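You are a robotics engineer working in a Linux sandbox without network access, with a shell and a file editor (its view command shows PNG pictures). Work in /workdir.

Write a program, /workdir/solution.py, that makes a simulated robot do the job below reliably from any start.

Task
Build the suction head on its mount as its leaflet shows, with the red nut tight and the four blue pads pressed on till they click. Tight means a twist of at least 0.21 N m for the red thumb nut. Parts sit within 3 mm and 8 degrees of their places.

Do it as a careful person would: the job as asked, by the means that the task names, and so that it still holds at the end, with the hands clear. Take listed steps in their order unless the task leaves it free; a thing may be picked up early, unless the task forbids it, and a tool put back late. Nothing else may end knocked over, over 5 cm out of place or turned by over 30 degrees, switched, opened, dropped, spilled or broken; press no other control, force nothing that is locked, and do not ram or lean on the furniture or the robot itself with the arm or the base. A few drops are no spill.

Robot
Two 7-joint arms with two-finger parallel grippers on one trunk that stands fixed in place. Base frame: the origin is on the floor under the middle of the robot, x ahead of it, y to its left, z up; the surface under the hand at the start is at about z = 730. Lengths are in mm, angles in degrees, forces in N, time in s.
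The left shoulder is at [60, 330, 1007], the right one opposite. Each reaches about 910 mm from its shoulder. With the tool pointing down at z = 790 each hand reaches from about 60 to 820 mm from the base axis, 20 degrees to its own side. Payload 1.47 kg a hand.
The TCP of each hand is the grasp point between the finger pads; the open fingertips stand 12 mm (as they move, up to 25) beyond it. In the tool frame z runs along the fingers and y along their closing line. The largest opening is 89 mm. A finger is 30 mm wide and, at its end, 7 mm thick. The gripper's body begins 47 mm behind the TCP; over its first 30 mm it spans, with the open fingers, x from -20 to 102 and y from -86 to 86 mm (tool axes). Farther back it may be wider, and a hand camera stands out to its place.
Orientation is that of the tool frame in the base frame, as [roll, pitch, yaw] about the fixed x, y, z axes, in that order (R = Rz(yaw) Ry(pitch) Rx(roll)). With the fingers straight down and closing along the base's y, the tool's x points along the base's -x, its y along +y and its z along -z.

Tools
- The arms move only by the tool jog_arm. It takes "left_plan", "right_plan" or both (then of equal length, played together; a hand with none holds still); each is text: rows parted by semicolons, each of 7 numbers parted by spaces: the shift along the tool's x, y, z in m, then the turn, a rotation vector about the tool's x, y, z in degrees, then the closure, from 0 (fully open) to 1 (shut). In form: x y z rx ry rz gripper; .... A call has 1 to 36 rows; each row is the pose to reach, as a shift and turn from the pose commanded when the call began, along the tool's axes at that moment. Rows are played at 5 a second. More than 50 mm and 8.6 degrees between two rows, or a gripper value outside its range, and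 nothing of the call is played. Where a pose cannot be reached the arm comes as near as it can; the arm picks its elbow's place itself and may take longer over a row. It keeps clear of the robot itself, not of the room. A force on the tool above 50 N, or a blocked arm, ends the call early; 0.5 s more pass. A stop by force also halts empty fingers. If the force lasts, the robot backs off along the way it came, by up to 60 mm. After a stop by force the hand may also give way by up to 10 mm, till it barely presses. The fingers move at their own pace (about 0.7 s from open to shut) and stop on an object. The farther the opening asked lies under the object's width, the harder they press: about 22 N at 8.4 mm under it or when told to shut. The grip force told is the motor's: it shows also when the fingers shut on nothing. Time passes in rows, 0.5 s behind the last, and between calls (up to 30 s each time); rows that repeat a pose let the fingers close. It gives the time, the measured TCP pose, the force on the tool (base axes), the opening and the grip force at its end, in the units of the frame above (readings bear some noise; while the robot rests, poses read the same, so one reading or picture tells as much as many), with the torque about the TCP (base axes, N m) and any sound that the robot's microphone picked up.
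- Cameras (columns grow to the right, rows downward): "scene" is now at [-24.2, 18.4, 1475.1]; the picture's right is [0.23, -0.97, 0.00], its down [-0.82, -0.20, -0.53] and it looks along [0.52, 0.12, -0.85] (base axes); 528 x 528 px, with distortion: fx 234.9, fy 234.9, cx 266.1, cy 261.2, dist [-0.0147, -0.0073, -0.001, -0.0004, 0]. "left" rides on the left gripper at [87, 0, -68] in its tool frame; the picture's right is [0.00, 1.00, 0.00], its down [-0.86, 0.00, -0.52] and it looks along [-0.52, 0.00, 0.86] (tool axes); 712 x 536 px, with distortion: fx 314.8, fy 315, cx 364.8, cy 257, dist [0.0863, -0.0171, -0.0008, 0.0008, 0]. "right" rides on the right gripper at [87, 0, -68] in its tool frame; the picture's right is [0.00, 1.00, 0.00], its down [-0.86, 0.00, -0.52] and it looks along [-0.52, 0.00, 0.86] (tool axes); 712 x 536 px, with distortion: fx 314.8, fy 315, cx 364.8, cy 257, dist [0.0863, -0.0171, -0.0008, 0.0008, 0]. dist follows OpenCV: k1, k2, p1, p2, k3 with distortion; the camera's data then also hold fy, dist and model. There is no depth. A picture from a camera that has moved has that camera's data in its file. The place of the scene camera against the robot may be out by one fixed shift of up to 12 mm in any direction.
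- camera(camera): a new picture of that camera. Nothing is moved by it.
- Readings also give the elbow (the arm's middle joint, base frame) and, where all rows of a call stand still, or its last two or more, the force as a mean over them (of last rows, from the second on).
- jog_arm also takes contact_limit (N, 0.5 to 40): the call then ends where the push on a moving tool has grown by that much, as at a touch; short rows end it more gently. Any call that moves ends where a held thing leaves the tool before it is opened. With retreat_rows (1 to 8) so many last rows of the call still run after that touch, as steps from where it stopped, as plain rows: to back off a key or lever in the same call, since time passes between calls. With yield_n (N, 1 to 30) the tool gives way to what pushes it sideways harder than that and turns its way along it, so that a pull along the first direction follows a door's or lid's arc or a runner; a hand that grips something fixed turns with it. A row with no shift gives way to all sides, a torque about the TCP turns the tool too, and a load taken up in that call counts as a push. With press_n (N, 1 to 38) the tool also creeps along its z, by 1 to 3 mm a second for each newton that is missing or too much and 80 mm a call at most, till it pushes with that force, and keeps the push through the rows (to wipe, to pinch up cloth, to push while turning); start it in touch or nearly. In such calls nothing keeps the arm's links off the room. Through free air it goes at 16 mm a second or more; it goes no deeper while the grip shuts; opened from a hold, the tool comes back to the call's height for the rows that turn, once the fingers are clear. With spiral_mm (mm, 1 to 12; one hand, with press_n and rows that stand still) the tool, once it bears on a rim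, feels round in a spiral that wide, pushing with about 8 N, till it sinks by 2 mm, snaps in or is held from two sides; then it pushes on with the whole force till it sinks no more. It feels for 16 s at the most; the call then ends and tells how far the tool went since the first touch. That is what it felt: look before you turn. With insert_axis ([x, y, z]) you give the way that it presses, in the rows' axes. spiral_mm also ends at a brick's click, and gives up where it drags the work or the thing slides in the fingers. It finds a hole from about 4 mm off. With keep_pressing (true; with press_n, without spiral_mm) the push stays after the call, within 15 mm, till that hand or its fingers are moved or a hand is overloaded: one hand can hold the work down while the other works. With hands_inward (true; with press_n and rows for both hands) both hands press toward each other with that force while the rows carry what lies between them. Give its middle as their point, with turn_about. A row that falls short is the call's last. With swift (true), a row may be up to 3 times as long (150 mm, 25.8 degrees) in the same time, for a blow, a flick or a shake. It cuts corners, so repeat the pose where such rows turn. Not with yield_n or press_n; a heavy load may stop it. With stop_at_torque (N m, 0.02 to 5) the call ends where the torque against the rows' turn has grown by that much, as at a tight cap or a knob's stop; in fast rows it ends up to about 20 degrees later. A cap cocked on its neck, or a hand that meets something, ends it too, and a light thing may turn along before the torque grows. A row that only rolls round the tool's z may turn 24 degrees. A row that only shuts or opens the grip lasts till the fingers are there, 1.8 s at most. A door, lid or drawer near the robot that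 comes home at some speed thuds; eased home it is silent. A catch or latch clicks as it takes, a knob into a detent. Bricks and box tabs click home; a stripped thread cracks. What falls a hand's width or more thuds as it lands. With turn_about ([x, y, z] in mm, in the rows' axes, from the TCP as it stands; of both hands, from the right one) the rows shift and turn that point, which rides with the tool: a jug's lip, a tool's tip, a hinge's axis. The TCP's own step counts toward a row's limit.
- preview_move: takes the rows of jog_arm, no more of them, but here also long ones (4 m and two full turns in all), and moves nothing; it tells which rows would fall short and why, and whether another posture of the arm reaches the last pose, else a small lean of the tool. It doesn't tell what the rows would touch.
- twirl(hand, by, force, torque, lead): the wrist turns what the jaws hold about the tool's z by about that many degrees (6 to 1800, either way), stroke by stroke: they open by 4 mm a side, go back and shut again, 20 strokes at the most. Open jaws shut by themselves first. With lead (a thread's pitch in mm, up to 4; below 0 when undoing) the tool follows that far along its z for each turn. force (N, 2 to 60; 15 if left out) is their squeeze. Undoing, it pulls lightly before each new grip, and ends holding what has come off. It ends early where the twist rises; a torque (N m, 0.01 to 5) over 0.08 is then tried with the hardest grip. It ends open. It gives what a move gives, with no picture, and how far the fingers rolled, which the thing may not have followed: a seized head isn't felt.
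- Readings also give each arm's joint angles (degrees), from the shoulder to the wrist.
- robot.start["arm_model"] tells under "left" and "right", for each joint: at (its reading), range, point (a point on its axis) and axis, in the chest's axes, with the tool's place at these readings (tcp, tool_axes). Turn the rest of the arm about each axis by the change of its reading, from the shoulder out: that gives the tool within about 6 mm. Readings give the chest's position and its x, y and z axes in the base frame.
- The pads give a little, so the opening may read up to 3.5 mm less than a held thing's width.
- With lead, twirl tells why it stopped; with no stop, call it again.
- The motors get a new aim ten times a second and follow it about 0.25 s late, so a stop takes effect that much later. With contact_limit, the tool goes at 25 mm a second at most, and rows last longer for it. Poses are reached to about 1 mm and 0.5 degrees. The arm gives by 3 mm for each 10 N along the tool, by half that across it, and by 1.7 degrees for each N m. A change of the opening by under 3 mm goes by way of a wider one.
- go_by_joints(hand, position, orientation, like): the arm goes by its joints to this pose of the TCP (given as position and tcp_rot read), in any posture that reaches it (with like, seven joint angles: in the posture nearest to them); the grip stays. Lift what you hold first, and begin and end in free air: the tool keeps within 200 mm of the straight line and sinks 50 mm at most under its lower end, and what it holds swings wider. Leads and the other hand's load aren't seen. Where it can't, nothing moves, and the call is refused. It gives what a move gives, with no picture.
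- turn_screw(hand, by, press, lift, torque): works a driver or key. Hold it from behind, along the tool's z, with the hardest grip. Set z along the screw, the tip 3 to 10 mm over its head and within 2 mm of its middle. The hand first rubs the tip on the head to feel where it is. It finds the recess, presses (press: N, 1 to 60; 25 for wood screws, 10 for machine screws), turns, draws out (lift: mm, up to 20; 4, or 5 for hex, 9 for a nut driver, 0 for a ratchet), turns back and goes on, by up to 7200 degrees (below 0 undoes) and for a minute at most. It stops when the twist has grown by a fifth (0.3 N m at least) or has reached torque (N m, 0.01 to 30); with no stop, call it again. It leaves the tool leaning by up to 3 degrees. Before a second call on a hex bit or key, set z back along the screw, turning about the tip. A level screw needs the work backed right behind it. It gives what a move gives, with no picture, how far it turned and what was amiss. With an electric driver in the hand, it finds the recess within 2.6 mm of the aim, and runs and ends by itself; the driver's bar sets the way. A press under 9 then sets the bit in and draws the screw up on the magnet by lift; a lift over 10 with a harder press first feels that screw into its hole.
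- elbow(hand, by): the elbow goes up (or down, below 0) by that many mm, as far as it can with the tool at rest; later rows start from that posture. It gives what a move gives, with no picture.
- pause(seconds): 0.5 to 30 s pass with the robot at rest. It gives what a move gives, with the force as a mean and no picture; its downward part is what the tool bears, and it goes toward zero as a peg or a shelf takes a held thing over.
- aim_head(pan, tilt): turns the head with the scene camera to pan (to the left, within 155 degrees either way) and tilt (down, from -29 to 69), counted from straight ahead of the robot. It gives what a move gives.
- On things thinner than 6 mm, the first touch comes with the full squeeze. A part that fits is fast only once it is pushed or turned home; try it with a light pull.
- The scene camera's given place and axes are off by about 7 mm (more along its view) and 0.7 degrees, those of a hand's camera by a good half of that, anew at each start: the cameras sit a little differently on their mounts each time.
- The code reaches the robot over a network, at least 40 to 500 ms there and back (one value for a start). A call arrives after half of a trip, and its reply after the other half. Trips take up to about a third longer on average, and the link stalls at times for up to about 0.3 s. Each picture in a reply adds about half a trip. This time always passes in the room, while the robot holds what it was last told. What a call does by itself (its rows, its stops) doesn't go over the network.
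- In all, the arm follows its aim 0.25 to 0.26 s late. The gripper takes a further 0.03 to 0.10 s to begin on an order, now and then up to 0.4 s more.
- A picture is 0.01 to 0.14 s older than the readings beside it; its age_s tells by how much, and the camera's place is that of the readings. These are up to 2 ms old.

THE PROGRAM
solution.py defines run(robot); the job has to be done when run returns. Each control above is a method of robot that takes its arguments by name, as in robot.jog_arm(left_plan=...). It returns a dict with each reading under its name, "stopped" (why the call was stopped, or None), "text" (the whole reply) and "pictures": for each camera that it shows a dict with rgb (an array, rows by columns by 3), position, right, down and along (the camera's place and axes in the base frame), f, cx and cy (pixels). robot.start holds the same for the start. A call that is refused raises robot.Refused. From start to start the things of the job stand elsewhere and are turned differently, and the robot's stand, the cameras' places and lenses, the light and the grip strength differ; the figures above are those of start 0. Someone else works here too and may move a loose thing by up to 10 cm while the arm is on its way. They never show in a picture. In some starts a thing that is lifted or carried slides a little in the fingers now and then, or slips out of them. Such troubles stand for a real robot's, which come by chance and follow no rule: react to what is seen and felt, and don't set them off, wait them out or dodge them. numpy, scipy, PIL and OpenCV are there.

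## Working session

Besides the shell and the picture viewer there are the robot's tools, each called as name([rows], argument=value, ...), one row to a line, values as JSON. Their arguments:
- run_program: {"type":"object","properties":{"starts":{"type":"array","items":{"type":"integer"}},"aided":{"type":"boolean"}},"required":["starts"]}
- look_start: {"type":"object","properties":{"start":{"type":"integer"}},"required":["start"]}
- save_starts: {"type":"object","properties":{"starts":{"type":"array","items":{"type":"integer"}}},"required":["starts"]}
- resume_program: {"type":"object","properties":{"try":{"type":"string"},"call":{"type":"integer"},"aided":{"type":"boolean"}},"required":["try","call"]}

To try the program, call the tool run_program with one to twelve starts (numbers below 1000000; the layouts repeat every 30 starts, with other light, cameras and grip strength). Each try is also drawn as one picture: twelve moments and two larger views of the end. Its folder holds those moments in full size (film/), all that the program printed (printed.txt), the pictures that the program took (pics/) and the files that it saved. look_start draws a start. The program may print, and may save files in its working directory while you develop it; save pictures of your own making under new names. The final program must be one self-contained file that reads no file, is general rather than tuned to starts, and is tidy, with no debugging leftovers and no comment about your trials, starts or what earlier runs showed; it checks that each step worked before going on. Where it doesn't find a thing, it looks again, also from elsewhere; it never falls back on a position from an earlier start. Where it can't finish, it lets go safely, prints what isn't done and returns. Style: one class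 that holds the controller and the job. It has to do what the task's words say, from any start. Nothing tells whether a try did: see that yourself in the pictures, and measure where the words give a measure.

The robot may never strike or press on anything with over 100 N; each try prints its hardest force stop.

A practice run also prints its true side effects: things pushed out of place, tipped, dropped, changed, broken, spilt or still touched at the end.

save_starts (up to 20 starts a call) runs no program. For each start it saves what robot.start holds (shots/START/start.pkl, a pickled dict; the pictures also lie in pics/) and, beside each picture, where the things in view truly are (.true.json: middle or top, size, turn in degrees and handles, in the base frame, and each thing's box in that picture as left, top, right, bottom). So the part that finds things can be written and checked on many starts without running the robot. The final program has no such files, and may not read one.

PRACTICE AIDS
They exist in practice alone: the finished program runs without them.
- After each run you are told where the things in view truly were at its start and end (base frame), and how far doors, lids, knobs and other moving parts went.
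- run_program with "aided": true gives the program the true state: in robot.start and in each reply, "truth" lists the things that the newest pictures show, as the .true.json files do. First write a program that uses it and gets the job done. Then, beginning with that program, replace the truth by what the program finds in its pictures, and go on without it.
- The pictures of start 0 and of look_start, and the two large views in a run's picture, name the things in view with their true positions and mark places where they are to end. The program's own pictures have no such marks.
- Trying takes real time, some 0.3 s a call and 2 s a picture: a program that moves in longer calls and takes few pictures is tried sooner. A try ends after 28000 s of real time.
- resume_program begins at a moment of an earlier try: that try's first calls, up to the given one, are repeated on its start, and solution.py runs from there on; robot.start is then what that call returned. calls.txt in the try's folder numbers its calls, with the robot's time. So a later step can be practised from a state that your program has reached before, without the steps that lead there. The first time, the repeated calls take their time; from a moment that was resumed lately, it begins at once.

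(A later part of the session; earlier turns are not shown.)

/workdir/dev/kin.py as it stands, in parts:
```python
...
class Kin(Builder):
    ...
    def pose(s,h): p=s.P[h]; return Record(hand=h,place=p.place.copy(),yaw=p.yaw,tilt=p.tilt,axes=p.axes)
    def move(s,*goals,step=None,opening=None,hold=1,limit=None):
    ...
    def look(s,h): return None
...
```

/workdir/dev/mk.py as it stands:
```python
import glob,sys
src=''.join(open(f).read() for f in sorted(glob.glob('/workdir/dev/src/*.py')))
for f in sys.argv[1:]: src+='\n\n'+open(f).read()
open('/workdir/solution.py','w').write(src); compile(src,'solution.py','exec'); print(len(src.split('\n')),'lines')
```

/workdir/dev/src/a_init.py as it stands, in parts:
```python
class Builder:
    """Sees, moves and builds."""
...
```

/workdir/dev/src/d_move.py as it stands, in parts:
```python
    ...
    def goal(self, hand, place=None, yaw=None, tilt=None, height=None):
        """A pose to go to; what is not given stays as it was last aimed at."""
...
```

run_program(starts=[181,182,183,184,187,188,190,195,196,197,203,209], aided=true)

```text
start 181: the program ran to its end; ended at 621 s after 282 calls; force stops 0; side effects: none; picture: runs/022_start181/film.png
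truly, at the start (base frame, mm): black coupling middle [539.0, 142.0, 773.0], turned -173.0 degrees; orange seal middle [293.0, 229.0, 748.0], turned -80.0 degrees; orange seal middle [308.0, 140.0, 748.0], turned -80.0 degrees; white filter middle [401.0, 55.0, 745.0], turned -90.0 degrees; green filter sleeve middle [447.0, 141.0, 745.0], turned 150.0 degrees; silver cross middle [571.0, -222.0, 741.0], turned -101.0 degrees; red thumb nut middle [296.0, -25.0, 737.0], turned 67.0 degrees; blue suction pad middle [285.0, -224.0, 743.0], turned -158.0 degrees; blue suction pad middle [602.0, 176.0, 743.0], turned -86.0 degrees; blue suction pad middle [276.0, -157.0, 743.0], turned -124.0 degrees; blue suction pad middle [533.0, -71.0, 743.0], turned 84.0 degrees; black holder ring middle [488.0, 397.0, 740.0], turned 90.0 degrees; black thumb nut middle [410.0, 402.0, 737.0], turned 90.0 degrees; black holder ring middle [570.0, 397.0, 740.0], turned 90.0 degrees; dock sign middle [335.0, 440.0, 757.0], turned -90.0 degrees; seal board middle [300.0, 184.0, 741.0], turned -80.0 degrees
truly, at the end (base frame, mm): black coupling middle [495.0, 28.0, 785.0], turned -179.0 degrees; orange seal middle [495.0, 28.0, 764.0], turned -21.0 degrees; green filter sleeve middle [495.0, 28.0, 782.0], turned 150.0 degrees; silver cross middle [495.0, 28.0, 813.0], turned -89.0 degrees; red thumb nut middle [495.0, 28.0, 821.0], turned 26.0 degrees; blue suction pad middle [549.0, 29.0, 827.0], turned -113.0 degrees; blue suction pad middle [441.0, 28.0, 827.0], turned 19.0 degrees; blue suction pad middle [496.0, -26.0, 827.0], turned -106.0 degrees; blue suction pad middle [495.0, 82.0, 827.0], turned 176.0 degrees; dock sign middle [335.0, 440.0, 757.0], turned -90.0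 degrees; black grip middle [345.0, -497.0, 743.0], turned 90.0 degrees; black thumb nut middle [410.0, 477.0, 737.0], turned 90.0 degrees; blue limit sensor middle [350.0, -424.0, 743.0], turned -96.0 degrees; black holder ring middle [488.0, 477.0, 740.0], turned 90.0 degrees; black thumb nut middle [410.0, 402.0, 737.0], turned 90.0 degrees; sign foot middle [335.0, 440.0, 739.0], turned -90.0 degrees
## t621 step11 The suction head is built.

start 182: the program ran to its end; ended at 819 s after 353 calls; force stops 0; side effects: none; picture: runs/022_start182/film.png
truly, at the start (base frame, mm): black coupling middle [487.0, 228.0, 773.0], turned -19.0 degrees; orange seal middle [371.0, 315.0, 748.0], turned -87.0 degrees; orange seal middle [375.0, 225.0, 748.0], turned -87.0 degrees; white filter middle [564.0, 309.0, 745.0], turned -90.0 degrees; green filter sleeve middle [478.0, 322.0, 745.0], turned 107.0 degrees; silver cross middle [497.0, -124.0, 741.0], turned 20.0 degrees; red thumb nut middle [565.0, 2.0, 737.0], turned -5.0 degrees; blue suction pad middle [612.0, 144.0, 743.0], turned 34.0 degrees; blue suction pad middle [404.0, 111.0, 743.0], turned 55.0 degrees; blue suction pad middle [291.0, -36.0, 743.0], turned 63.0 degrees; blue suction pad middle [592.0, 86.0, 743.0], turned -30.0 degrees; black holder ring middle [488.0, 447.0, 740.0], turned 90.0 degrees; black thumb nut middle [410.0, 452.0, 737.0], turned 90.0 degrees; black holder ring middle [570.0, 447.0, 740.0], turned 90.0 degrees; black holder ring middle [488.0, 527.0, 740.0], turned 90.0 degrees; dock sign middle [335.0, 490.0, 757.0], turned -90.0 degrees
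truly, at the end (base frame, mm): black coupling middle [495.0, 78.0, 785.0], turned 1.0 degrees; orange seal middle [495.0, 79.0, 799.0], turned -42.0 degrees; orange seal middle [496.0, 79.0, 764.0], turned -22.0 degrees; green filter sleeve middle [496.0, 79.0, 782.0], turned 77.0 degrees; silver cross middle [495.0, 79.0, 813.0], turned 1.0 degrees; red thumb nut middle [495.0, 78.0, 821.0], turned -58.0 degrees; blue suction pad middle [496.0, 25.0, 827.0], turned -69.0 degrees; blue suction pad middle [494.0, 133.0, 827.0], turned -33.0 degrees; blue suction pad middle [549.0, 80.0, 827.0], turned 90.0 degrees; blue suction pad middle [441.0, 78.0, 827.0], turned 17.0 degrees; dock sign middle [335.0, 490.0, 757.0], turned -90.0 degrees; black thumb nut middle [410.0, 527.0, 737.0], turned 90.0 degrees; black thumb nut middle [410.0, 452.0, 737.0], turned 90.0 degrees; black grip middle [345.0, -447.0, 743.0], turned 90.0 degrees; sign foot middle [335.0, 490.0, 739.0], turned -90.0 degrees; black holder ring middle [488.0, 527.0, 740.0], turned 90.0 degrees
## t563 step8 Setback: the fingers did not close on the pad
## t680 step10 Setback: the pad slipped out of the fingers
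## t819 step11 The suction head is built.

start 183: the program ran to its end; ended at 628 s after 284 calls; force stops 0; side effects: none; picture: runs/022_start183/film.png
truly, at the start (base frame, mm): black coupling middle [520.0, 250.0, 773.0], turned 73.0 degrees; orange seal middle [371.0, 211.0, 748.0], turned -85.0 degrees; orange seal middle [379.0, 121.0, 748.0], turned -85.0 degrees; white filter middle [569.0, 61.0, 745.0], turned 93.0 degrees; green filter sleeve middle [458.0, 357.0, 745.0], turned -34.0 degrees; silver cross middle [493.0, -138.0, 741.0], turned -86.0 degrees; red thumb nut middle [454.0, -17.0, 737.0], turned 20.0 degrees; blue suction pad middle [346.0, 338.0, 743.0], turned 50.0 degrees; blue suction pad middle [283.0, 119.0, 743.0], turned 143.0 degrees; blue suction pad middle [285.0, -137.0, 743.0], turned 159.0 degrees; blue suction pad middle [591.0, 129.0, 743.0], turned 153.0 degrees; pad board middle [360.0, -57.0, 737.0], turned -90.0 degrees; black holder ring middle [488.0, 447.0, 740.0], turned 90.0 degrees; black holder ring middle [570.0, 447.0, 740.0], turned 90.0 degrees; black holder ring middle [488.0, 527.0, 740.0], turned 90.0 degrees; black thumb nut middle [410.0, 452.0, 737.0], turned 90.0 degrees
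truly, at the end (base frame, mm): black coupling middle [495.0, 78.0, 785.0], turned 88.0 degrees; orange seal middle [495.0, 78.0, 764.0], turned -43.0 degrees; green filter sleeve middle [495.0, 78.0, 782.0], turned -67.0 degrees; silver cross middle [495.0, 78.0, 813.0], turned -93.0 degrees; red thumb nut middle [495.0, 78.0, 821.0], turned 45.0 degrees; blue suction pad middle [492.0, 24.0, 827.0], turned -13.0 degrees; blue suction pad middle [441.0, 80.0, 827.0], turned 164.0 degrees; blue suction pad middle [549.0, 75.0, 827.0], turned -173.0 degrees; blue suction pad middle [497.0, 132.0, 827.0], turned -84.0 degrees; dock sign middle [335.0, 490.0, 757.0], turned -90.0 degrees; black thumb nut middle [410.0, 527.0, 737.0], turned 90.0 degrees; black thumb nut middle [410.0, 452.0, 737.0], turned 90.0 degrees; black grip middle [345.0, -447.0, 743.0], turned 90.0 degrees; sign foot middle [335.0, 490.0, 739.0], turned -90.0 degrees; black holder ring middle [488.0, 527.0, 740.0], turned 90.0 degrees; black holder ring middle [488.0, 447.0, 740.0], turned 90.0 degrees
## t628 step11 The suction head is built.

start 184: the program ran to its end; ended at 759 s after 316 calls; force stops 0; side effects: none; picture: runs/022_start184/film.png
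truly, at the start (base frame, mm): black coupling middle [656.0, 235.0, 773.0], turned -95.0 degrees; orange seal middle [418.0, 307.0, 748.0], turned -94.0 degrees; orange seal middle [412.0, 217.0, 748.0], turned -94.0 degrees; white filter middle [695.0, 59.0, 745.0], turned 78.0 degrees; green filter sleeve middle [406.0, 114.0, 745.0], turned 56.0 degrees; silver cross middle [568.0, -70.0, 741.0], turned -92.0 degrees; red thumb nut middle [539.0, 188.0, 737.0], turned 30.0 degrees; blue suction pad middle [637.0, -173.0, 743.0], turned -5.0 degrees; blue suction pad middle [673.0, 133.0, 743.0], turned -121.0 degrees; blue suction pad middle [395.0, 2.0, 743.0], turned -21.0 degrees; blue suction pad middle [356.0, -55.0, 743.0], turned -81.0 degrees; dock sign middle [435.0, 490.0, 757.0], turned -90.0 degrees; black thumb nut middle [510.0, 452.0, 737.0], turned 90.0 degrees; black holder ring middle [588.0, 447.0, 740.0], turned 90.0 degrees; sign foot middle [435.0, 490.0, 739.0], turned -90.0 degrees; black thumb nut middle [510.0, 527.0, 737.0], turned 90.0 degrees
truly, at the end (base frame, mm): black coupling middle [595.0, 78.0, 785.0], turned -89.0 degrees; orange seal middle [595.0, 78.0, 764.0], turned -94.0 degrees; green filter sleeve middle [595.0, 79.0, 782.0], turned 57.0 degrees; silver cross middle [595.0, 78.0, 813.0], turned -89.0 degrees; red thumb nut middle [595.0, 78.0, 821.0], turned -142.0 degrees; blue suction pad middle [596.0, 24.0, 827.0], turned 41.0 degrees; blue suction pad middle [595.0, 132.0, 827.0], turned 137.0 degrees; blue suction pad middle [541.0, 77.0, 827.0], turned -6.0 degrees; blue suction pad middle [649.0, 78.0, 827.0], turned -50.0 degrees; dock sign middle [435.0, 490.0, 757.0], turned -90.0 degrees; black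 grip middle [445.0, -447.0, 743.0], turned 90.0 degrees; sign foot middle [435.0, 490.0, 739.0], turned -90.0 degrees; black thumb nut middle [510.0, 527.0, 737.0], turned 90.0 degrees; black thumb nut middle [510.0, 452.0, 737.0], turned 90.0 degrees; blue limit sensor middle [450.0, -374.0, 743.0], turned -96.0 degrees; slide rail middle [417.0, -614.0, 737.0], turned -91.0 degrees
## t105 step0 Setback: the fingers did not close on the coupling
## t759 step11 The suction head is built.

start 187: the program ran to its end; ended at 796 s after 300 calls; force stops 0; side effects: none; picture: runs/022_start187/film.png
truly, at the start (base frame, mm): black coupling middle [603.0, 208.0, 773.0], turned -112.0 degrees; orange seal middle [397.0, 309.0, 748.0], turned -107.0 degrees; orange seal middle [371.0, 223.0, 748.0], turned -107.0 degrees; white filter middle [541.0, 288.0, 745.0], turned -20.0 degrees; green filter sleeve middle [521.0, 376.0, 745.0], turned 103.0 degrees; silver cross middle [544.0, -146.0, 741.0], turned 0.0 degrees; red thumb nut middle [437.0, 62.0, 737.0], turned -82.0 degrees; blue suction pad middle [568.0, 4.0, 743.0], turned 125.0 degrees; blue suction pad middle [285.0, 4.0, 743.0], turned -148.0 degrees; blue suction pad middle [294.0, 133.0, 743.0], turned 29.0 degrees; blue suction pad middle [432.0, -56.0, 743.0], turned -9.0 degrees; black thumb nut middle [410.0, 452.0, 737.0], turned 90.0 degrees; pad board middle [360.0, -57.0, 737.0], turned -90.0 degrees; seal board middle [384.0, 266.0, 741.0], turned -107.0 degrees; black holder ring middle [488.0, 447.0, 740.0], turned 90.0 degrees; dock sign middle [335.0, 490.0, 757.0], turned -90.0 degrees
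truly, at the end (base frame, mm): black coupling middle [495.0, 78.0, 785.0], turned -179.0 degrees; orange seal middle [496.0, 78.0, 764.0], turned -31.0 degrees; green filter sleeve middle [495.0, 79.0, 782.0], turned 59.0 degrees; silver cross middle [495.0, 79.0, 813.0], turned 1.0 degrees; red thumb nut middle [495.0, 78.0, 821.0], turned -34.0 degrees; blue suction pad middle [495.0, 133.0, 827.0], turned 125.0 degrees; blue suction pad middle [549.0, 79.0, 827.0], turned -116.0 degrees; blue suction pad middle [496.0, 25.0, 827.0], turned 15.0 degrees; blue suction pad middle [441.0, 78.0, 827.0], turned -40.0 degrees; dock sign middle [335.0, 490.0, 757.0], turned -90.0 degrees; black thumb nut middle [410.0, 527.0, 737.0], turned 90.0 degrees; black thumb nut middle [410.0, 452.0, 737.0], turned 90.0 degrees; black grip middle [345.0, -447.0, 743.0], turned 90.0 degrees; sign foot middle [335.0, 490.0, 739.0], turned -90.0 degrees; black holder ring middle [488.0, 527.0, 740.0], turned 90.0 degrees; black holder ring middle [488.0, 447.0, 740.0], turned 90.0 degrees
## t796 step11 The suction head is built.

start 188: the program ran to its end; ended at 696 s after 332 calls; force stops 0; side effects: none; picture: runs/022_start188/film.png
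truly, at the start (base frame, mm): black coupling middle [503.0, 61.0, 773.0], turned 153.0 degrees; orange seal middle [379.0, 159.0, 748.0], turned -115.0 degrees; orange seal middle [340.0, 78.0, 748.0], turned -115.0 degrees; white filter middle [561.0, -79.0, 745.0], turned 1.0 degrees; green filter sleeve middle [273.0, -14.0, 745.0], turned 2.0 degrees; silver cross middle [536.0, -208.0, 741.0], turned -106.0 degrees; red thumb nut middle [608.0, 12.0, 737.0], turned -173.0 degrees; blue suction pad middle [295.0, -259.0, 743.0], turned 125.0 degrees; blue suction pad middle [287.0, -187.0, 743.0], turned 104.0 degrees; blue suction pad middle [377.0, -376.0, 743.0], turned -30.0 degrees; blue suction pad middle [499.0, -336.0, 743.0], turned -134.0 degrees; black holder ring middle [570.0, 297.0, 740.0], turned 90.0 degrees; black holder ring middle [488.0, 297.0, 740.0], turned 90.0 degrees; black holder ring middle [570.0, 377.0, 740.0], turned 90.0 degrees; black holder ring middle [488.0, 377.0, 740.0], turned 90.0 degrees; black thumb nut middle [410.0, 302.0, 737.0], turned 90.0 degrees
truly, at the end (base frame, mm): black coupling middle [495.0, -72.0, 785.0], turned -178.0 degrees; orange seal middle [495.0, -72.0, 764.0], turned -142.0 degrees; green filter sleeve middle [494.0, -72.0, 782.0], turned -25.0 degrees; silver cross middle [495.0, -72.0, 813.0], turned -88.0 degrees; red thumb nut middle [495.0, -72.0, 821.0], turned 15.0 degrees; blue suction pad middle [497.0, -126.0, 827.0], turned 158.0 degrees; blue suction pad middle [493.0, -18.0, 827.0], turned 120.0 degrees; blue suction pad middle [549.0, -69.0, 827.0], turned 3.0 degrees; blue suction pad middle [441.0, -74.0, 827.0], turned -103.0 degrees; blue limit sensor middle [350.0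, -524.0, 743.0], turned -96.0 degrees; white scale bar middle [430.0, -492.0, 737.0], turned -88.0 degrees; yellow limit sensor middle [350.0, -450.0, 743.0], turned -84.0 degrees; dock beam middle [360.0, 602.0, 747.0], turned -90.0 degrees; black grip middle [345.0, -597.0, 743.0], turned 90.0 degrees; black thumb nut middle [410.0, 377.0, 737.0], turned 90.0 degrees; beam rest middle [360.0, 602.0, 736.0], turned -90.0 degrees
## t90 step0 Setback: the fingers did not close on the coupling
## t696 step11 The suction head is built.

start 190: the program ran to its end; ended at 482 s after 245 calls; force stops 0; side effects: none; picture: runs/022_start190/film.png
truly, at the start (base frame, mm): black coupling middle [608.0, 97.0, 773.0], turned -77.0 degrees; orange seal middle [378.0, 216.0, 748.0], turned -84.0 degrees; orange seal middle [387.0, 126.0, 748.0], turned -84.0 degrees; white filter middle [706.0, 240.0, 745.0], turned -75.0 degrees; green filter sleeve middle [500.0, 176.0, 745.0], turned 17.0 degrees; silver cross middle [553.0, -187.0, 741.0], turned -21.0 degrees; red thumb nut middle [590.0, 223.0, 737.0], turned -164.0 degrees; blue suction pad middle [456.0, -15.0, 743.0], turned -63.0 degrees; blue suction pad middle [633.0, 3.0, 743.0], turned -39.0 degrees; blue suction pad middle [306.0, -24.0, 743.0], turned 63.0 degrees; blue suction pad middle [362.0, -176.0, 743.0], turned 52.0 degrees; black thumb nut middle [460.0, 352.0, 737.0], turned 90.0 degrees; dock sign middle [385.0, 390.0, 757.0], turned -90.0 degrees; black holder ring middle [538.0, 347.0, 740.0], turned 90.0 degrees; pad board middle [410.0, -157.0, 737.0], turned -90.0 degrees; seal board middle [383.0, 171.0, 741.0], turned -84.0 degrees
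truly, at the end (base frame, mm): black coupling middle [545.0, -22.0, 785.0], turned -92.0 degrees; orange seal middle [545.0, -22.0, 799.0], turned -102.0 degrees; orange seal middle [544.0, -22.0, 764.0], turned -27.0 degrees; green filter sleeve middle [546.0, -22.0, 782.0], turned -1.0 degrees; silver cross middle [545.0, -21.0, 813.0], turned -2.0 degrees; red thumb nut middle [545.0, -22.0, 825.0], turned 156.0 degrees; blue suction pad middle [456.0, -15.0, 743.0], turned -63.0 degrees; blue suction pad middle [633.0, 3.0, 743.0], turned -39.0 degrees; blue suction pad middle [306.0, -24.0, 743.0], turned 63.0 degrees; blue suction pad middle [362.0, -176.0, 743.0], turned 52.0 degrees; pad board middle [410.0, -157.0, 737.0], turned -90.0 degrees; blue limit sensor middle [400.0, -474.0, 743.0], turned -96.0 degrees; seal board middle [383.0, 172.0, 741.0], turned -84.0 degrees; black grip middle [395.0, -547.0, 743.0], turned 90.0 degrees; yellow limit sensor middle [400.0, -400.0, 743.0], turned -84.0 degrees; suction head leaflet middle [839.0, -33.0, 863.0], turned -92.0 degrees
## t468 step6 Setback: the left arm fell short of its goal
## t469 step6 Setback: the left arm fell short of its goal
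## t470 step6 Setback: the left arm fell short of its goal
## t472 step6 Setback: the left arm fell short of its goal
## t472 step6 Setback: the left arm fell short of its goal
## t473 step6 Setback: the left arm fell short of its goal
## t474 step6 Setback: the left arm fell short of its goal
## t475 step6 Setback: the left arm fell short of its goal
## t476 step6 Setback: the left arm fell short of its goal
## t477 step6 Setback: the left arm fell short of its goal
## t478 step6 Setback: the left arm fell short of its goal
## t479 step6 Setback: the left arm fell short of its goal
## t480 step6 Setback: the left arm fell short of its goal
## t481 step6 Setback: the left arm fell short of its goal
## t482 step6 Setback: the left arm fell short of its goal
## t482 step6 Not done: nut, pad, pad, pad, pad

start 195: the program ran to its end; ended at 685 s after 283 calls; force stops 0; side effects: none; picture: runs/022_start195/film.png
truly, at the start (base frame, mm): black coupling middle [690.0, -137.0, 773.0], turned -93.0 degrees; orange seal middle [459.0, 124.0, 748.0], turned -85.0 degrees; orange seal middle [467.0, 34.0, 748.0], turned -85.0 degrees; white filter middle [664.0, -49.0, 745.0], turned -81.0 degrees; green filter sleeve middle [387.0, -47.0, 745.0], turned -89.0 degrees; silver cross middle [636.0, -304.0, 741.0], turned 171.0 degrees; red thumb nut middle [678.0, 108.0, 737.0], turned -121.0 degrees; blue suction pad middle [395.0, -239.0, 743.0], turned 143.0 degrees; blue suction pad middle [551.0, 98.0, 743.0], turned 19.0 degrees; blue suction pad middle [365.0, 58.0, 743.0], turned 5.0 degrees; blue suction pad middle [512.0, -226.0, 743.0], turned -50.0 degrees; seal board middle [463.0, 79.0, 741.0], turned -85.0 degrees; pad board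 middle [460.0, -207.0, 737.0], turned -90.0 degrees; black thumb nut middle [510.0, 302.0, 737.0], turned 90.0 degrees; black holder ring middle [588.0, 297.0, 740.0], turned 90.0 degrees; dock sign middle [435.0, 340.0, 757.0], turned -90.0 degrees
truly, at the end (base frame, mm): black coupling middle [595.0, -72.0, 785.0], turned -179.0 degrees; orange seal middle [595.0, -71.0, 764.0], turned -144.0 degrees; green filter sleeve middle [595.0, -72.0, 782.0], turned -102.0 degrees; silver cross middle [595.0, -72.0, 813.0], turned -179.0 degrees; red thumb nut middle [595.0, -72.0, 821.0], turned -146.0 degrees; blue suction pad middle [597.0, -126.0, 827.0], turned -170.0 degrees; blue suction pad middle [541.0, -73.0, 827.0], turned 17.0 degrees; blue suction pad middle [649.0, -71.0, 827.0], turned -24.0 degrees; blue suction pad middle [594.0, -18.0, 827.0], turned 13.0 degrees; blue limit sensor middle [450.0, -524.0, 743.0], turned -96.0 degrees; yellow limit sensor middle [450.0, -450.0, 743.0], turned -84.0 degrees; black grip middle [445.0, -597.0, 743.0], turned 90.0 degrees; dock beam middle [460.0, 602.0, 747.0], turned -90.0 degrees; dock sign middle [435.0, 340.0, 757.0], turned -90.0 degrees; beam rest middle [460.0, 602.0, 736.0], turned -90.0 degrees; white scale bar middle [530.0, -492.0, 737.0], turned -88.0 degrees
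## t265 step5 Setback: the fingers did not close on the cross
## t684 step11 The suction head is built.

start 196: the program ran to its end; ended at 592 s after 270 calls; force stops 0; side effects: none; picture: runs/022_start196/film.png
truly, at the start (base frame, mm): black coupling middle [589.0, 187.0, 773.0], turned 109.0 degrees; orange seal middle [500.0, 288.0, 748.0], turned -90.0 degrees; orange seal middle [500.0, 198.0, 748.0], turned -90.0 degrees; white filter middle [447.0, 119.0, 745.0], turned -18.0 degrees; green filter sleeve middle [421.0, 303.0, 745.0], turned 69.0 degrees; silver cross middle [663.0, -40.0, 741.0], turned 158.0 degrees; red thumb nut middle [713.0, 270.0, 737.0], turned 66.0 degrees; blue suction pad middle [435.0, -13.0, 743.0], turned 124.0 degrees; blue suction pad middle [662.0, -189.0, 743.0], turned 120.0 degrees; blue suction pad middle [514.0, -207.0, 743.0], turned -51.0 degrees; blue suction pad middle [517.0, 119.0, 743.0], turned 137.0 degrees; black thumb nut middle [560.0, 452.0, 737.0], turned 90.0 degrees; dock sign middle [485.0, 490.0, 757.0], turned -90.0 degrees; black holder ring middle [638.0, 447.0, 740.0], turned 90.0 degrees; seal board middle [500.0, 243.0, 741.0], turned -90.0 degrees; pad board middle [510.0, -57.0, 737.0], turned -90.0 degrees
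truly, at the end (base frame, mm): black coupling middle [645.0, 78.0, 785.0], turned 90.0 degrees; orange seal middle [645.0, 77.0, 799.0], turned -30.0 degrees; orange seal middle [645.0, 78.0, 764.0], turned -30.0 degrees; green filter sleeve middle [645.0, 77.0, 782.0], turned 40.0 degrees; silver cross middle [645.0, 78.0, 813.0], turned 180.0 degrees; red thumb nut middle [645.0, 78.0, 821.0], turned -3.0 degrees; blue suction pad middle [591.0, 78.0, 827.0], turned 140.0 degrees; blue suction pad middle [645.0, 24.0, 827.0], turned 165.0 degrees; blue suction pad middle [699.0, 78.0, 827.0], turned -7.0 degrees; blue suction pad middle [645.0, 132.0, 827.0], turned -12.0 degrees; dock sign middle [485.0, 490.0, 757.0], turned -90.0 degrees; black grip middle [495.0, -447.0, 743.0], turned 90.0 degrees; sign foot middle [485.0, 490.0, 739.0], turned -90.0 degrees; slide rail middle [467.0, -614.0, 737.0], turned -91.0 degrees; blue limit sensor middle [500.0, -374.0, 743.0], turned -96.0 degrees; black thumb nut middle [560.0, 527.0, 737.0], turned 90.0 degrees
## t592 step11 The suction head is built.

start 197: the program ran to its end; ended at 698 s after 373 calls; force stops 0; side effects: none; picture: runs/022_start197/film.png
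truly, at the start (base frame, mm): black coupling middle [622.0, 126.0, 773.0], turned -147.0 degrees; orange seal middle [304.0, 190.0, 748.0], turned -93.0 degrees; orange seal middle [300.0, 100.0, 748.0], turned -93.0 degrees; white filter middle [486.0, 92.0, 745.0], turned -77.0 degrees; green filter sleeve middle [600.0, -43.0, 745.0], turned -174.0 degrees; silver cross middle [543.0, -159.0, 741.0], turned -87.0 degrees; red thumb nut middle [526.0, 199.0, 737.0], turned 38.0 degrees; blue suction pad middle [399.0, 17.0, 743.0], turned -144.0 degrees; blue suction pad middle [291.0, -143.0, 743.0], turned 52.0 degrees; blue suction pad middle [301.0, 20.0, 743.0], turned -172.0 degrees; blue suction pad middle [303.0, -307.0, 743.0], turned 42.0 degrees; pad board middle [360.0, -157.0, 737.0], turned -90.0 degrees; suction head leaflet middle [792.0, -50.0, 863.0], turned -91.0 degrees; seal board middle [302.0, 145.0, 741.0], turned -93.0 degrees; slide table middle [540.0, -447.0, 748.0], turned -93.0 degrees; black holder ring middle [488.0, 347.0, 740.0], turned 90.0 degrees
truly, at the end (base frame, mm): black coupling middle [495.0, -22.0, 785.0], turned -91.0 degrees; orange seal middle [495.0, -22.0, 764.0], turned -33.0 degrees; green filter sleeve middle [494.0, -23.0, 782.0], turned 170.0 degrees; silver cross middle [495.0, -22.0, 813.0], turned -91.0 degrees; red thumb nut middle [495.0, -22.0, 821.0], turned -29.0 degrees; blue suction pad middle [413.0, -38.0, 743.0], turned -158.0 degrees; blue suction pad middle [441.0, -21.0, 827.0], turned 80.0 degrees; blue suction pad middle [496.0, 32.0, 827.0], turned 171.0 degrees; blue suction pad middle [494.0, -76.0, 827.0], turned 55.0 degrees; blue limit sensor middle [350.0, -474.0, 743.0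], turned -96.0 degrees; black grip middle [345.0, -547.0, 743.0], turned 90.0 degrees; black thumb nut middle [410.0, 427.0, 737.0], turned 90.0 degrees; white scale bar middle [430.0, -442.0, 737.0], turned -88.0 degrees; dock sign middle [335.0, 390.0, 757.0], turned -90.0 degrees; yellow limit sensor middle [350.0, -400.0, 743.0], turned -84.0 degrees; black holder ring middle [488.0, 427.0, 740.0], turned 90.0 degrees
## t481 step7 Setback: the fingers did not close on the pad
## t594 step10 Setback: the pad cannot be gripped where it is
## t602 step10 Setback: the pad cannot be gripped where it is
## t612 step10 Setback: the pad cannot be gripped where it is
## t622 step10 Setback: the pad cannot be gripped where it is
## t631 step10 Setback: the pad cannot be gripped where it is
## t641 step10 Setback: the pad cannot be gripped where it is
## t651 step10 Setback: the pad cannot be gripped where it is
## t660 step10 Setback: the pad cannot be gripped where it is
## t670 step10 Setback: the pad cannot be gripped where it is
## t680 step10 Setback: the pad cannot be gripped where it is
## t689 step10 Setback: the pad cannot be gripped where it is
## t698 step10 Not done: pad

start 203: the program ran to its end; ended at 769 s after 413 calls; force stops 0; side effects: none; picture: runs/022_start203/film.png
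truly, at the start (base frame, mm): black coupling middle [630.0, 69.0, 773.0], turned -133.0 degrees; orange seal middle [443.0, 129.0, 748.0], turned -90.0 degrees; orange seal middle [444.0, 39.0, 748.0], turned -90.0 degrees; white filter middle [706.0, 217.0, 745.0], turned 165.0 degrees; green filter sleeve middle [564.0, 244.0, 745.0], turned 12.0 degrees; silver cross middle [578.0, -202.0, 741.0], turned -37.0 degrees; red thumb nut middle [338.0, 143.0, 737.0], turned 107.0 degrees; blue suction pad middle [337.0, -150.0, 743.0], turned -174.0 degrees; blue suction pad middle [452.0, -36.0, 743.0], turned -150.0 degrees; blue suction pad middle [532.0, 86.0, 743.0], turned 121.0 degrees; blue suction pad middle [607.0, -47.0, 743.0], turned -140.0 degrees; black holder ring middle [538.0, 347.0, 740.0], turned 90.0 degrees; black thumb nut middle [460.0, 352.0, 737.0], turned 90.0 degrees; dock sign middle [385.0, 390.0, 757.0], turned -90.0 degrees; black holder ring middle [620.0, 347.0, 740.0], turned 90.0 degrees; pad board middle [410.0, -157.0, 737.0], turned -90.0 degrees
truly, at the end (base frame, mm): black coupling middle [545.0, -22.0, 785.0], turned -88.0 degrees; orange seal middle [545.0, -21.0, 799.0], turned -87.0 degrees; orange seal middle [545.0, -22.0, 764.0], turned -28.0 degrees; green filter sleeve middle [546.0, -22.0, 782.0], turned -16.0 degrees; silver cross middle [545.0, -22.0, 813.0], turned 2.0 degrees; red thumb nut middle [545.0, -22.0, 821.0], turned 21.0 degrees; blue suction pad middle [547.0, -76.0, 827.0], turned -172.0 degrees; blue suction pad middle [494.0, -93.0, 743.0], turned -135.0 degrees; blue suction pad middle [544.0, 32.0, 827.0], turned 108.0 degrees; blue suction pad middle [491.0, -24.0, 827.0], turned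 -4.0 degrees; blue limit sensor middle [400.0, -474.0, 743.0], turned -96.0 degrees; black grip middle [395.0, -547.0, 743.0], turned 90.0 degrees; dock sign middle [385.0, 390.0, 757.0], turned -90.0 degrees; yellow limit sensor middle [400.0, -400.0, 743.0], turned -84.0 degrees; black thumb nut middle [460.0, 427.0, 737.0], turned 90.0 degrees; white scale bar middle [480.0, -442.0, 737.0], turned -88.0 degrees
## t543 step7 Setback: the fingers did not close on the pad
## t665 step10 Setback: the pad cannot be gripped where it is
## t673 step10 Setback: the pad cannot be gripped where it is
## t683 step10 Setback: the pad cannot be gripped where it is
## t693 step10 Setback: the pad cannot be gripped where it is
## t703 step10 Setback: the pad cannot be gripped where it is
## t712 step10 Setback: the pad cannot be gripped where it is
## t722 step10 Setback: the pad cannot be gripped where it is
## t732 step10 Setback: the pad cannot be gripped where it is
## t741 step10 Setback: the pad cannot be gripped where it is
## t751 step10 Setback: the pad cannot be gripped where it is
## t760 step10 Setback: the pad cannot be gripped where it is
## t769 step10 Not done: pad

start 209: the program ran to its end; ended at 730 s after 308 calls; force stops 0; side effects: none; picture: runs/022_start209/film.png
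truly, at the start (base frame, mm): black coupling middle [597.0, 309.0, 773.0], turned 61.0 degrees; orange seal middle [382.0, 360.0, 748.0], turned -112.0 degrees; orange seal middle [349.0, 276.0, 748.0], turned -112.0 degrees; white filter middle [509.0, 365.0, 745.0], turned 81.0 degrees; green filter sleeve middle [487.0, 295.0, 745.0], turned 94.0 degrees; silver cross middle [528.0, -68.0, 741.0], turned 8.0 degrees; red thumb nut middle [341.0, 107.0, 737.0], turned -26.0 degrees; blue suction pad middle [641.0, 160.0, 743.0], turned 7.0 degrees; blue suction pad middle [454.0, 160.0, 743.0], turned 135.0 degrees; blue suction pad middle [338.0, 19.0, 743.0], turned -140.0 degrees; blue suction pad middle [573.0, 198.0, 743.0], turned -73.0 degrees; pad board middle [410.0, -7.0, 737.0], turned -90.0 degrees; dock sign middle [385.0, 540.0, 757.0], turned -90.0 degrees; seal board middle [366.0, 318.0, 741.0], turned -112.0 degrees; black thumb nut middle [460.0, 502.0, 737.0], turned 90.0 degrees; sign foot middle [385.0, 540.0, 739.0], turned -90.0 degrees
truly, at the end (base frame, mm): black coupling middle [545.0, 128.0, 785.0], turned 90.0 degrees; orange seal middle [546.0, 128.0, 799.0], turned 158.0 degrees; orange seal middle [546.0, 127.0, 764.0], turned 173.0 degrees; green filter sleeve middle [545.0, 128.0, 782.0], turned 64.0 degrees; silver cross middle [545.0, 128.0, 813.0], turned 0.0 degrees; red thumb nut middle [545.0, 128.0, 821.0], turned -70.0 degrees; blue suction pad middle [545.0, 182.0, 827.0], turned -69.0 degrees; blue suction pad middle [545.0, 74.0, 827.0], turned 45.0 degrees; blue suction pad middle [599.0, 127.0, 827.0], turned -110.0 degrees; blue suction pad middle [491.0, 128.0, 827.0], turned -171.0 degrees; dock sign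 middle [385.0, 540.0, 757.0], turned -90.0 degrees; black thumb nut middle [460.0, 502.0, 737.0], turned 90.0 degrees; sign foot middle [385.0, 540.0, 739.0], turned -90.0 degrees; slide rail middle [367.0, -564.0, 737.0], turned -91.0 degrees; black grip middle [395.0, -397.0, 743.0], turned 90.0 degrees; slide rail middle [423.0, -576.0, 737.0], turned -89.0 degrees
## t544 step7 Setback: the right arm fell short of its goal
## t730 step11 The suction head is built.
```

```bash
cd /workdir && grep -n -B12 -A4 -m1 'fell short' runs/022_start190/log.txt | cut -c1-330; echo; grep -n -B6 -A4 -m1 'fell short' runs/022_start209/log.txt | cut -c1-330; echo; grep ' twi ' runs/022_start187/log.txt | cut -c1-330;  for s in 184 188; do grep -B9 -m1 'did not close' runs/022_start$s/log.txt | cut -c1-200; done; grep -h '^CALIB' runs/022_*/log.txt | awk '!s[$0]++' | cut -c1-150
```

```text
282-INSERT nut True calls 18 rel [-1.53  0.37 -1.17] clicked False
283-221 jog l t381.3 at [544.4, -21.3, 850.2] err [ 0.5  0.7 -0.1] y-40 t-0 j7 26.4 F [0.1, 0.4, 0.4] w 46.9
284-222 jog l t382.6 at [544.9, -20.9, 874.9] err [ 0.5  0.4 -0.3] y-40 t-0 j7 25.5 F [0.6, -0.4, 0.3] w 46.9
285-223 jog l t383.4 at [545.7, -21.5, 870.4] err [ 0.7  0.3 -0.9] y-36 t0 j7 29.1 F [0.0, -0.1, -0.3] w 46.9
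286-224 jog l t385.3 at [543.2, -21.9, 850.0] err [-1.8 -0.1  0.7] y-36 t0 j7 30.0 F [-0.4, -0.7, -0.7] w 46.9 lim6
287-225 jog l t386.4 at [545.8, -22.0, 847.7] err [ 0.8 -0.2 -0.1] y-36 t0 j7 30.3 F [0.1, 0.9, 0.2] w 46.9 lim6
288-226 jog l t387.5 at [545.8, -22.0, 847.8] err [ 0.8 -0.2  1.5] y-36 t0 j7 30.3 F [0.1, -0.1, 0.9] w 46.9 lim6
289-227 jog l t388.6 at [544.4, -21.9, 845.8] err [-0.6 -0.1 -0.5] y-36 t0 j7 30.0 F [0.9, -0.6, 1.0] w 46.9 lim6
290-228 jog l t389.7 at [544.6, -22.0, 846.7] err [-0.4 -0.2  0.4] y-36 t0 j7 30.0 F [-0.3, 0.2, 0.4] w 46.9 lim6
291-229 twi l t453.8 at [544.9, -21.8, 843.2] err [-0.1  0.  -3.1] y-36 t0 j7 -154.4 F [-1.0, 0.2, 0.0] w 47.2 fingers rolled: 1090.0 strokes: 7
292-230 jog l t461.7 at [545.0, -21.1, 846.1] err [-0.   0.7 -0.1] y134 t0 j7 37.6 F [-0.2, -0.4, 0.4] w 47.2 lim6
293-231 jog l t467.8 at [546.1, -20.1, 846.5] err [1.1 1.7 0.3] y134 t0 j7 175.5 F [-0.3, 0.2, -0.5] w 47.2 lim6 left hand out of reach, approached as far as the arm can: row 27 (row 27: joint 1, 7 at its end (1 is at the shoulder); short by 2.0 mm and 7.0 degree
294:## t468 step6 Setback: the left arm fell short of its goal
295-232 jog l t468.9 at [545.8, -17.6, 847.0] err [-0.3  2.5  0.5] y134 t0 j7 175.5 F [-0.1, 0.6, 0.3] w 55.2 left hand out of reach, approached as far as the arm can: row 2 (row 2: joint 1, 7 at its end (1 is at the shoulder); short by 3.0 mm and 8.0 degrees)
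296-## t469 step6 Setback: the left arm fell short of its goal
297-233 jog l t470.2 at [545.7, -16.6, 847.3] err [-0.1  1.   0.3] y134 t0 j7 175.8 F [-0.9, 0.0, -0.8] w 63.3 left hand out of reach, approached as far as the arm can: row 1 (row 1: joint 1, 7 at its end (1 is at the shoulder); short by 2.0 mm and 4.0 degrees)
298-## t470 step6 Setback: the left arm fell short of its goal

262-196 jog r t532.9 at [453.5, 160.0, 764.4] err [ 1.1 -0.9 -0.7] y150 t-16 j7 -61.7 F [0.0, 0.0, 0.8] w 46.5 lim6
263-197 jog r t534.5 at [453.4, 160.5, 764.6] err [-0.1  0.5  0.2] y150 t-16 j7 -61.7 F [0.0, -0.4, -0.2] w 28.4
264-198 jog r t535.9 at [452.7, 160.5, 784.9] err [-0.7  0.   0.3] y150 t-16 j7 -62.6 F [-0.2, 0.0, -0.2] w 28.4
265-199 jog r t537.8 at [452.3, 161.2, 890.0] err [-0.4  0.7  0.2] y150 t-16 j7 -67.9 F [-0.3, -0.8, 0.6] w 28.4
266-200 jog r t542.6 at [486.7, 146.4, 900.2] err [-58.4  18.2 -19.6] y-75 t-16 j7 -9.0 F [0.1, 0.0, 0.4] w 28.4 right hand out of reach, approached as far as the arm can: row 18 (row 18: the arm is stretched; short by 4.0 mm and 5.0 degrees)
267-201 jog r t544.2 at [488.2, 144.4, 901.1] err [-56.9  16.2 -18.7] y-75 t-16 j7 -6.8 F [-0.1, 0.9, 0.3] w 28.4 right hand out of reach, approached as far as the arm can: row 4 (row 4: the arm is stretched; short by 3.0 mm and 3.0 degrees)
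268:## t544 step7 Setback: the right arm fell short of its goal
269-202 camera right
270-HOLD pad [ 8.21  0.   33.89] -> [ 8.43 -0.16 33.18] tilt -16.6 score 0.91 mid [487.5  143.73 880.61] [([488.0, 143.0, 880.0], 42.0, 1)]
271-203 jog r t548.9 at [383.7, 178.8, 889.0] err [-0.5 -0.5 -0.8] y135 t-17 j7 -58.3 F [-0.7, 0.0, -0.3] w 28.4
272-204 jog r t550.7 at [384.1, 179.2, 798.3] err [-0.1 -0.1 -0.7] y135 t-17 j7 -54.0 F [-0.6, 0.5, 0.7] w 28.4

194 twi r t504.1 at [494.9, 78.4, 845.1] err [ 0.3  0.1 -2.4] y43 t0 j7 149.6 F [0.0, -0.3, -0.1] w 47.5 fingers rolled: 1050.0 strokes: 7
196 twi r t568.2 at [495.2, 78.2, 845.0] err [ 0.6 -0.1 -3.1] y-108 t0 j7 156.0 F [0.2, -0.3, -0.9] w 47.2 fingers rolled: 910.0 strokes: 6
199 twi r t606.7 at [495.0, 77.9, 845.6] err [ 0.4 -0.4 -0.9] y-117 t0 j7 9.5 F [0.6, 0.0, -0.5] w 47.2 fingers rolled: 228.0 strokes: 4 stopped: the twist at the wrist rose to the torque asked for
33 jog l t92.0 at [594.2, 88.5, 890.4] err [-0.3  0.  -0. ] y90 t0 j7 112.8 F [-0.6, 0.2, -1.4] w 88.9
34 jog l t96.9 at [657.7, 234.4, 890.5] err [ 1.4 -0.6  0.1] y-11 t0 j7 1.5 F [0.7, 0.5, -0.2] w 27.6
35 camera left
   seen ['pad 394,1,730 0.98', 'coupling 657,235,730 0.97', 'pad 672,133,730 0.96', 'filter 694,59,730 0.93', 'seal 416,307,746 0.62']
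CONFIRM True coupling [656.31 234.96 729.92] yaw -0.8 lean 0.0 s0.87 -> coupling [656.54 234.71 730.  ] yaw -0.8 lean 0.0 s0.87 [([656.0, 235.0, 773.0], -95.0, 0)] 11
36 jog l t99.4 at [656.7, 234.7, 851.2] err [ 0.2 -0.  -0.6] y-11 t0 j7 1.4 F [-0.6, 0.1, 0.4] w 27.6
37 jog l t101.8 at [656.2, 234.3, 820.3] err [-0.3 -0.4  0.5] y-11 t0 j7 1.2 F [0.2, -0.6, 0.1] w 27.6 lim6
38 jog l t103.1 at [656.1, 235.0, 817.4] err [-0.4  0.3  0.6] y-11 t0 j7 1.6 F [0.2, -0.5, 0.5] w 27.6 lim6
39 jog l t104.8 at [656.2, 235.0, 817.5] err [0.1 0.  0.1] y-11 t0 j7 1.6 F [0.0, 0.2, -0.6] w 0.0
## t105 step0 Setback: the fingers did not close on the coupling
35 camera right
   seen ['filter 561,-80,730 0.99', 'pad 499,-337,730 0.99', 'cross 536,-208,730 0.99', 'nut 608,12,730 0.95', 'coupling 504,61,730 0.93', 'seal 380,159,746 0.86']
CONFIRM True coupling [503.32  60.59 729.83] yaw -0.1 lean 0.0 s0.91 -> coupling [503.58  60.85 729.83] yaw -0.1 lean 0.0 s0.91 [([503.0, 61.0, 773.0], 153.0, 0)] 11
36 jog r t83.2 at [504.1, 61.8, 851.9] err [0.5 1.  0.5] y40 t0 j7 8.5 F [-0.2, 0.9, 0.9] w 27.5
37 jog r t85.4 at [503.9, 59.1, 819.4] err [ 0.3 -1.7  0. ] y40 t0 j7 9.0 F [0.1, -0.3, 0.1] w 27.5 lim6
38 jog r t86.5 at [503.0, 60.1, 817.4] err [-0.6 -0.7 -0.5] y40 t0 j7 9.1 F [0.3, 0.3, -0.2] w 27.5 lim6
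39 jog r t87.5 at [503.4, 61.3, 816.4] err [-0.2  0.5  0. ] y40 t0 j7 9.2 F [-1.0, 0.8, 0.3] w 27.5 lim6
40 jog r t88.5 at [504.4, 61.0, 816.4] err [0.8 0.2 0. ] y40 t0 j7 9.1 F [-0.5, 0.3, 0.5] w 27.5 lim6
41 jog r t89.9 at [504.5, 61.0, 816.4] err [0.1 0.  0. ] y40 t0 j7 9.2 F [0.3, -0.5, 0.5] w 0.1
## t90 step0 Setback: the fingers did not close on the coupling
CALIB right [0.63 0.04 5.94] [-0.47  0.19 -0.36] [-0.15] mount [494.91  28.02 729.95] yaw 90.0 lean 0.0 s0.98
CALIB left [-2.2   2.11 -5.01] [ 0.09 -0.1  -0.08] [0.08] mount [494.83  28.04 729.92] yaw 90.0 lean 0.0 s0.99
CALIB right [-0.55  3.58 -5.02] [0.16 0.21 0.14] [-0.21] mount [494.91  78.02 729.95] yaw 90.1 lean 0.0 s0.97
CALIB left [0.33 3.1  0.17] [ 0.06 -0.19 -0.38] [-0.29] mount [494.82  77.99 729.89] yaw 90.0 lean 0.0 s0.98
CALIB right [ 1.2   2.09 -6.76] [ 0.17 -0.26 -0.46] [-1.24] mount [494.99  77.96 729.92] yaw 90.0 lean 0.0 s0.98
CALIB left [-2.98  0.27  2.88] [ 0.2   0.21 -0.3 ] [0.11] mount [494.77  77.98 729.88] yaw 90.0 lean 0.0 s0.99
CALIB right [  2.45   5.38 -15.03] [ 0.21  0.23 -0.25] [-0.23] mount [594.72  78.08 729.88] yaw 90.1 lean 0.0 s0.97
CALIB left [ 2.48  3.37 -0.27] [ 0.26 -0.03 -0.03] [-0.44] mount [594.76  78.17 729.87] yaw 90.0 lean 0.0 s0.99
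CALIB right [ 3.15  0.34 -5.8 ] [-0.   -0.32  0.4 ] [0.22] mount [494.64  78.31 729.94] yaw 90.0 lean 0.0 s0.98
CALIB left [ 6.31  0.93 -9.1 ] [ 0.25  0.14 -0.1 ] [-0.03] mount [494.62  78.21 729.93] yaw 90.0 lean 0.0 s0.97
CALIB left [ 1.09 -6.61 -5.15] [-0.26 -0.15  0.16] [0.04] mount [495.16 -71.81 729.92] yaw 90.0 lean 0.0 s0.98
CALIB right [-1.04 -1.44  1.31] [-0.07  0.13  0.18] [-0.2] mount [495.12 -71.86 729.89] yaw 90.0 lean 0.0 s0.94
CALIB left [ -0.96  -0.15 -12.03] [-0.08 -0.01 -0.27] [-0.09] mount [545.01 -21.84 730.01] yaw 89.9 lean 0.0 s0.97
CALIB right [-1.45  5.36  0.3 ] [0.01 0.43 0.23] [0.39] mount [545.14 -21.83 729.99] yaw 90.0 lean 0.0 s0.96
CALIB left [0.94 0.44 1.59] [-0.24  0.48  0.06] [-0.29] mount [595.1  -71.6  729.91] yaw 90.0 lean 0.0 s0.97
CALIB right [-3.75 -0.86  7.75] [ 0.05  0.41 -0.44] [-0.03] mount [595.18 -71.7  729.89] yaw 90.1 lean 0.0 s0.96
CALIB right [ 0.07  1.75 -1.44] [-0.19  0.04  0.28] [0.15] mount [645.22  78.39 729.96] yaw 90.1 lean 0.0 s0.98
CALIB left [ 1.02 -0.09  0.74] [0.18 0.33 0.2 ] [0.16] mount [645.16  78.28 729.9 ] yaw 90.0 lean 0.0 s0.98
CALIB left [1.17 1.27 0.01] [-0.05 -0.1   0.1 ] [-0.12] mount [494.89 -22.15 729.97] yaw 90.0 lean 0.0 s0.98
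CALIB right [-0.36 -3.71 -9.82] [ 0.33 -0.21  0.16] [-0.07] mount [494.91 -22.1  729.93] yaw 90.1 lean 0.0 s0.99
CALIB left [ 2.24  0.92 -6.84] [-0.25  0.01 -0.35] [-0.01] mount [544.93 -21.85 730.03] yaw 90.0 lean 0.0 s0.98
CALIB right [4.1  4.94 2.17] [-0.36  0.04 -0.17] [0.28] mount [544.95 -21.82 730.06] yaw 90.1 lean 0.0 s0.95
CALIB right [1.31 1.52 1.8 ] [-0.13  0.67 -0.34] [0.24] mount [545.03 128.15 729.97] yaw 90.1 lean 0.0 s0.97
CALIB left [-1.22  3.1   6.25] [0.12 0.06 0.03] [-0.27] mount [545.07 128.2  729.98] yaw 90.0 lean 0.0 s0.96
```

```bash
cd /workdir && cat > /tmp/shape.py <<'EOF'
def run(robot):
    import pickle
    b=Builder(robot); out=[]
    b.move(b.goal('left',[430,330,1050],-30,0),b.goal('right',[430,-130,930],0,0),opening=89)
    b.move(b.goal('left',[430,130,990],-90,85),hold=3)
    for yaw,ws in ((90,(89,47,29,0)),(0,(47,)),(-90,(47,))):
        for w in ws:
            b.move(b.goal('right',[430,-130,930],yaw,0),opening=w,hold=1) if w==ws[0] else None
            b.move(b.goal('right'),opening=w,hold=4) if False else None
            b.openings['right']=w; b.move(b.goal('right',[430,-130,930],yaw,0),hold=5)
            v=b.look('left'); out.append((v,b.pose('right'),b.state['right_grip_width']))
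    pickle.dump((out,b.cameras),open('shape.pkl','wb'))
EOF
python3 dev/mk.py /tmp/shape.py
```

```text
1196 lines
```

run_program(starts=[16], aided=true)

```text
start 16: the program ran to its end; ended at 44 s after 18 calls; force stops 0; side effects: none; picture: runs/023_start16/film.png
truly, at the start (base frame, mm): black coupling middle [589.0, 187.0, 773.0], turned 109.0 degrees; orange seal middle [500.0, 288.0, 748.0], turned -90.0 degrees; orange seal middle [500.0, 198.0, 748.0], turned -90.0 degrees; white filter middle [447.0, 119.0, 745.0], turned -18.0 degrees; green filter sleeve middle [421.0, 303.0, 745.0], turned 69.0 degrees; silver cross middle [663.0, -40.0, 741.0], turned 158.0 degrees; red thumb nut middle [713.0, 270.0, 737.0], turned 66.0 degrees; blue suction pad middle [435.0, -13.0, 743.0], turned 124.0 degrees; blue suction pad middle [662.0, -189.0, 743.0], turned 120.0 degrees; blue suction pad middle [514.0, -207.0, 743.0], turned -51.0 degrees; blue suction pad middle [517.0, 119.0, 743.0], turned 137.0 degrees; pad board middle [510.0, -57.0, 737.0], turned -90.0 degrees; dock sign middle [485.0, 490.0, 757.0], turned -90.0 degrees; black thumb nut middle [560.0, 452.0, 737.0], turned 90.0 degrees; sign foot middle [485.0, 490.0, 739.0], turned -90.0 degrees; black holder ring middle [638.0, 447.0, 740.0], turned 90.0 degrees
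truly, at the end (base frame, mm): black coupling middle [589.0, 187.0, 773.0], turned 109.0 degrees; orange seal middle [500.0, 288.0, 748.0], turned -90.0 degrees; orange seal middle [500.0, 198.0, 748.0], turned -90.0 degrees; white filter middle [447.0, 119.0, 745.0], turned -18.0 degrees; green filter sleeve middle [421.0, 303.0, 745.0], turned 69.0 degrees; silver cross middle [663.0, -40.0, 741.0], turned 158.0 degrees; red thumb nut middle [713.0, 270.0, 737.0], turned 66.0 degrees; blue suction pad middle [435.0, -13.0, 743.0], turned 124.0 degrees; blue suction pad middle [662.0, -189.0, 743.0], turned 120.0 degrees; blue suction pad middle [514.0, -207.0, 743.0], turned -51.0 degrees; blue suction pad middle [517.0, 119.0, 743.0], turned 137.0 degrees; pad board middle [510.0, -57.0, 737.0], turned -90.0 degrees; yellow limit sensor middle [500.0, -300.0, 743.0], turned -84.0 degrees; seal board middle [500.0, 243.0, 741.0], turned -90.0 degrees; blue limit sensor middle [500.0, -374.0, 743.0], turned -96.0 degrees; white scale bar middle [580.0, -342.0, 737.0], turned -88.0 degrees
```

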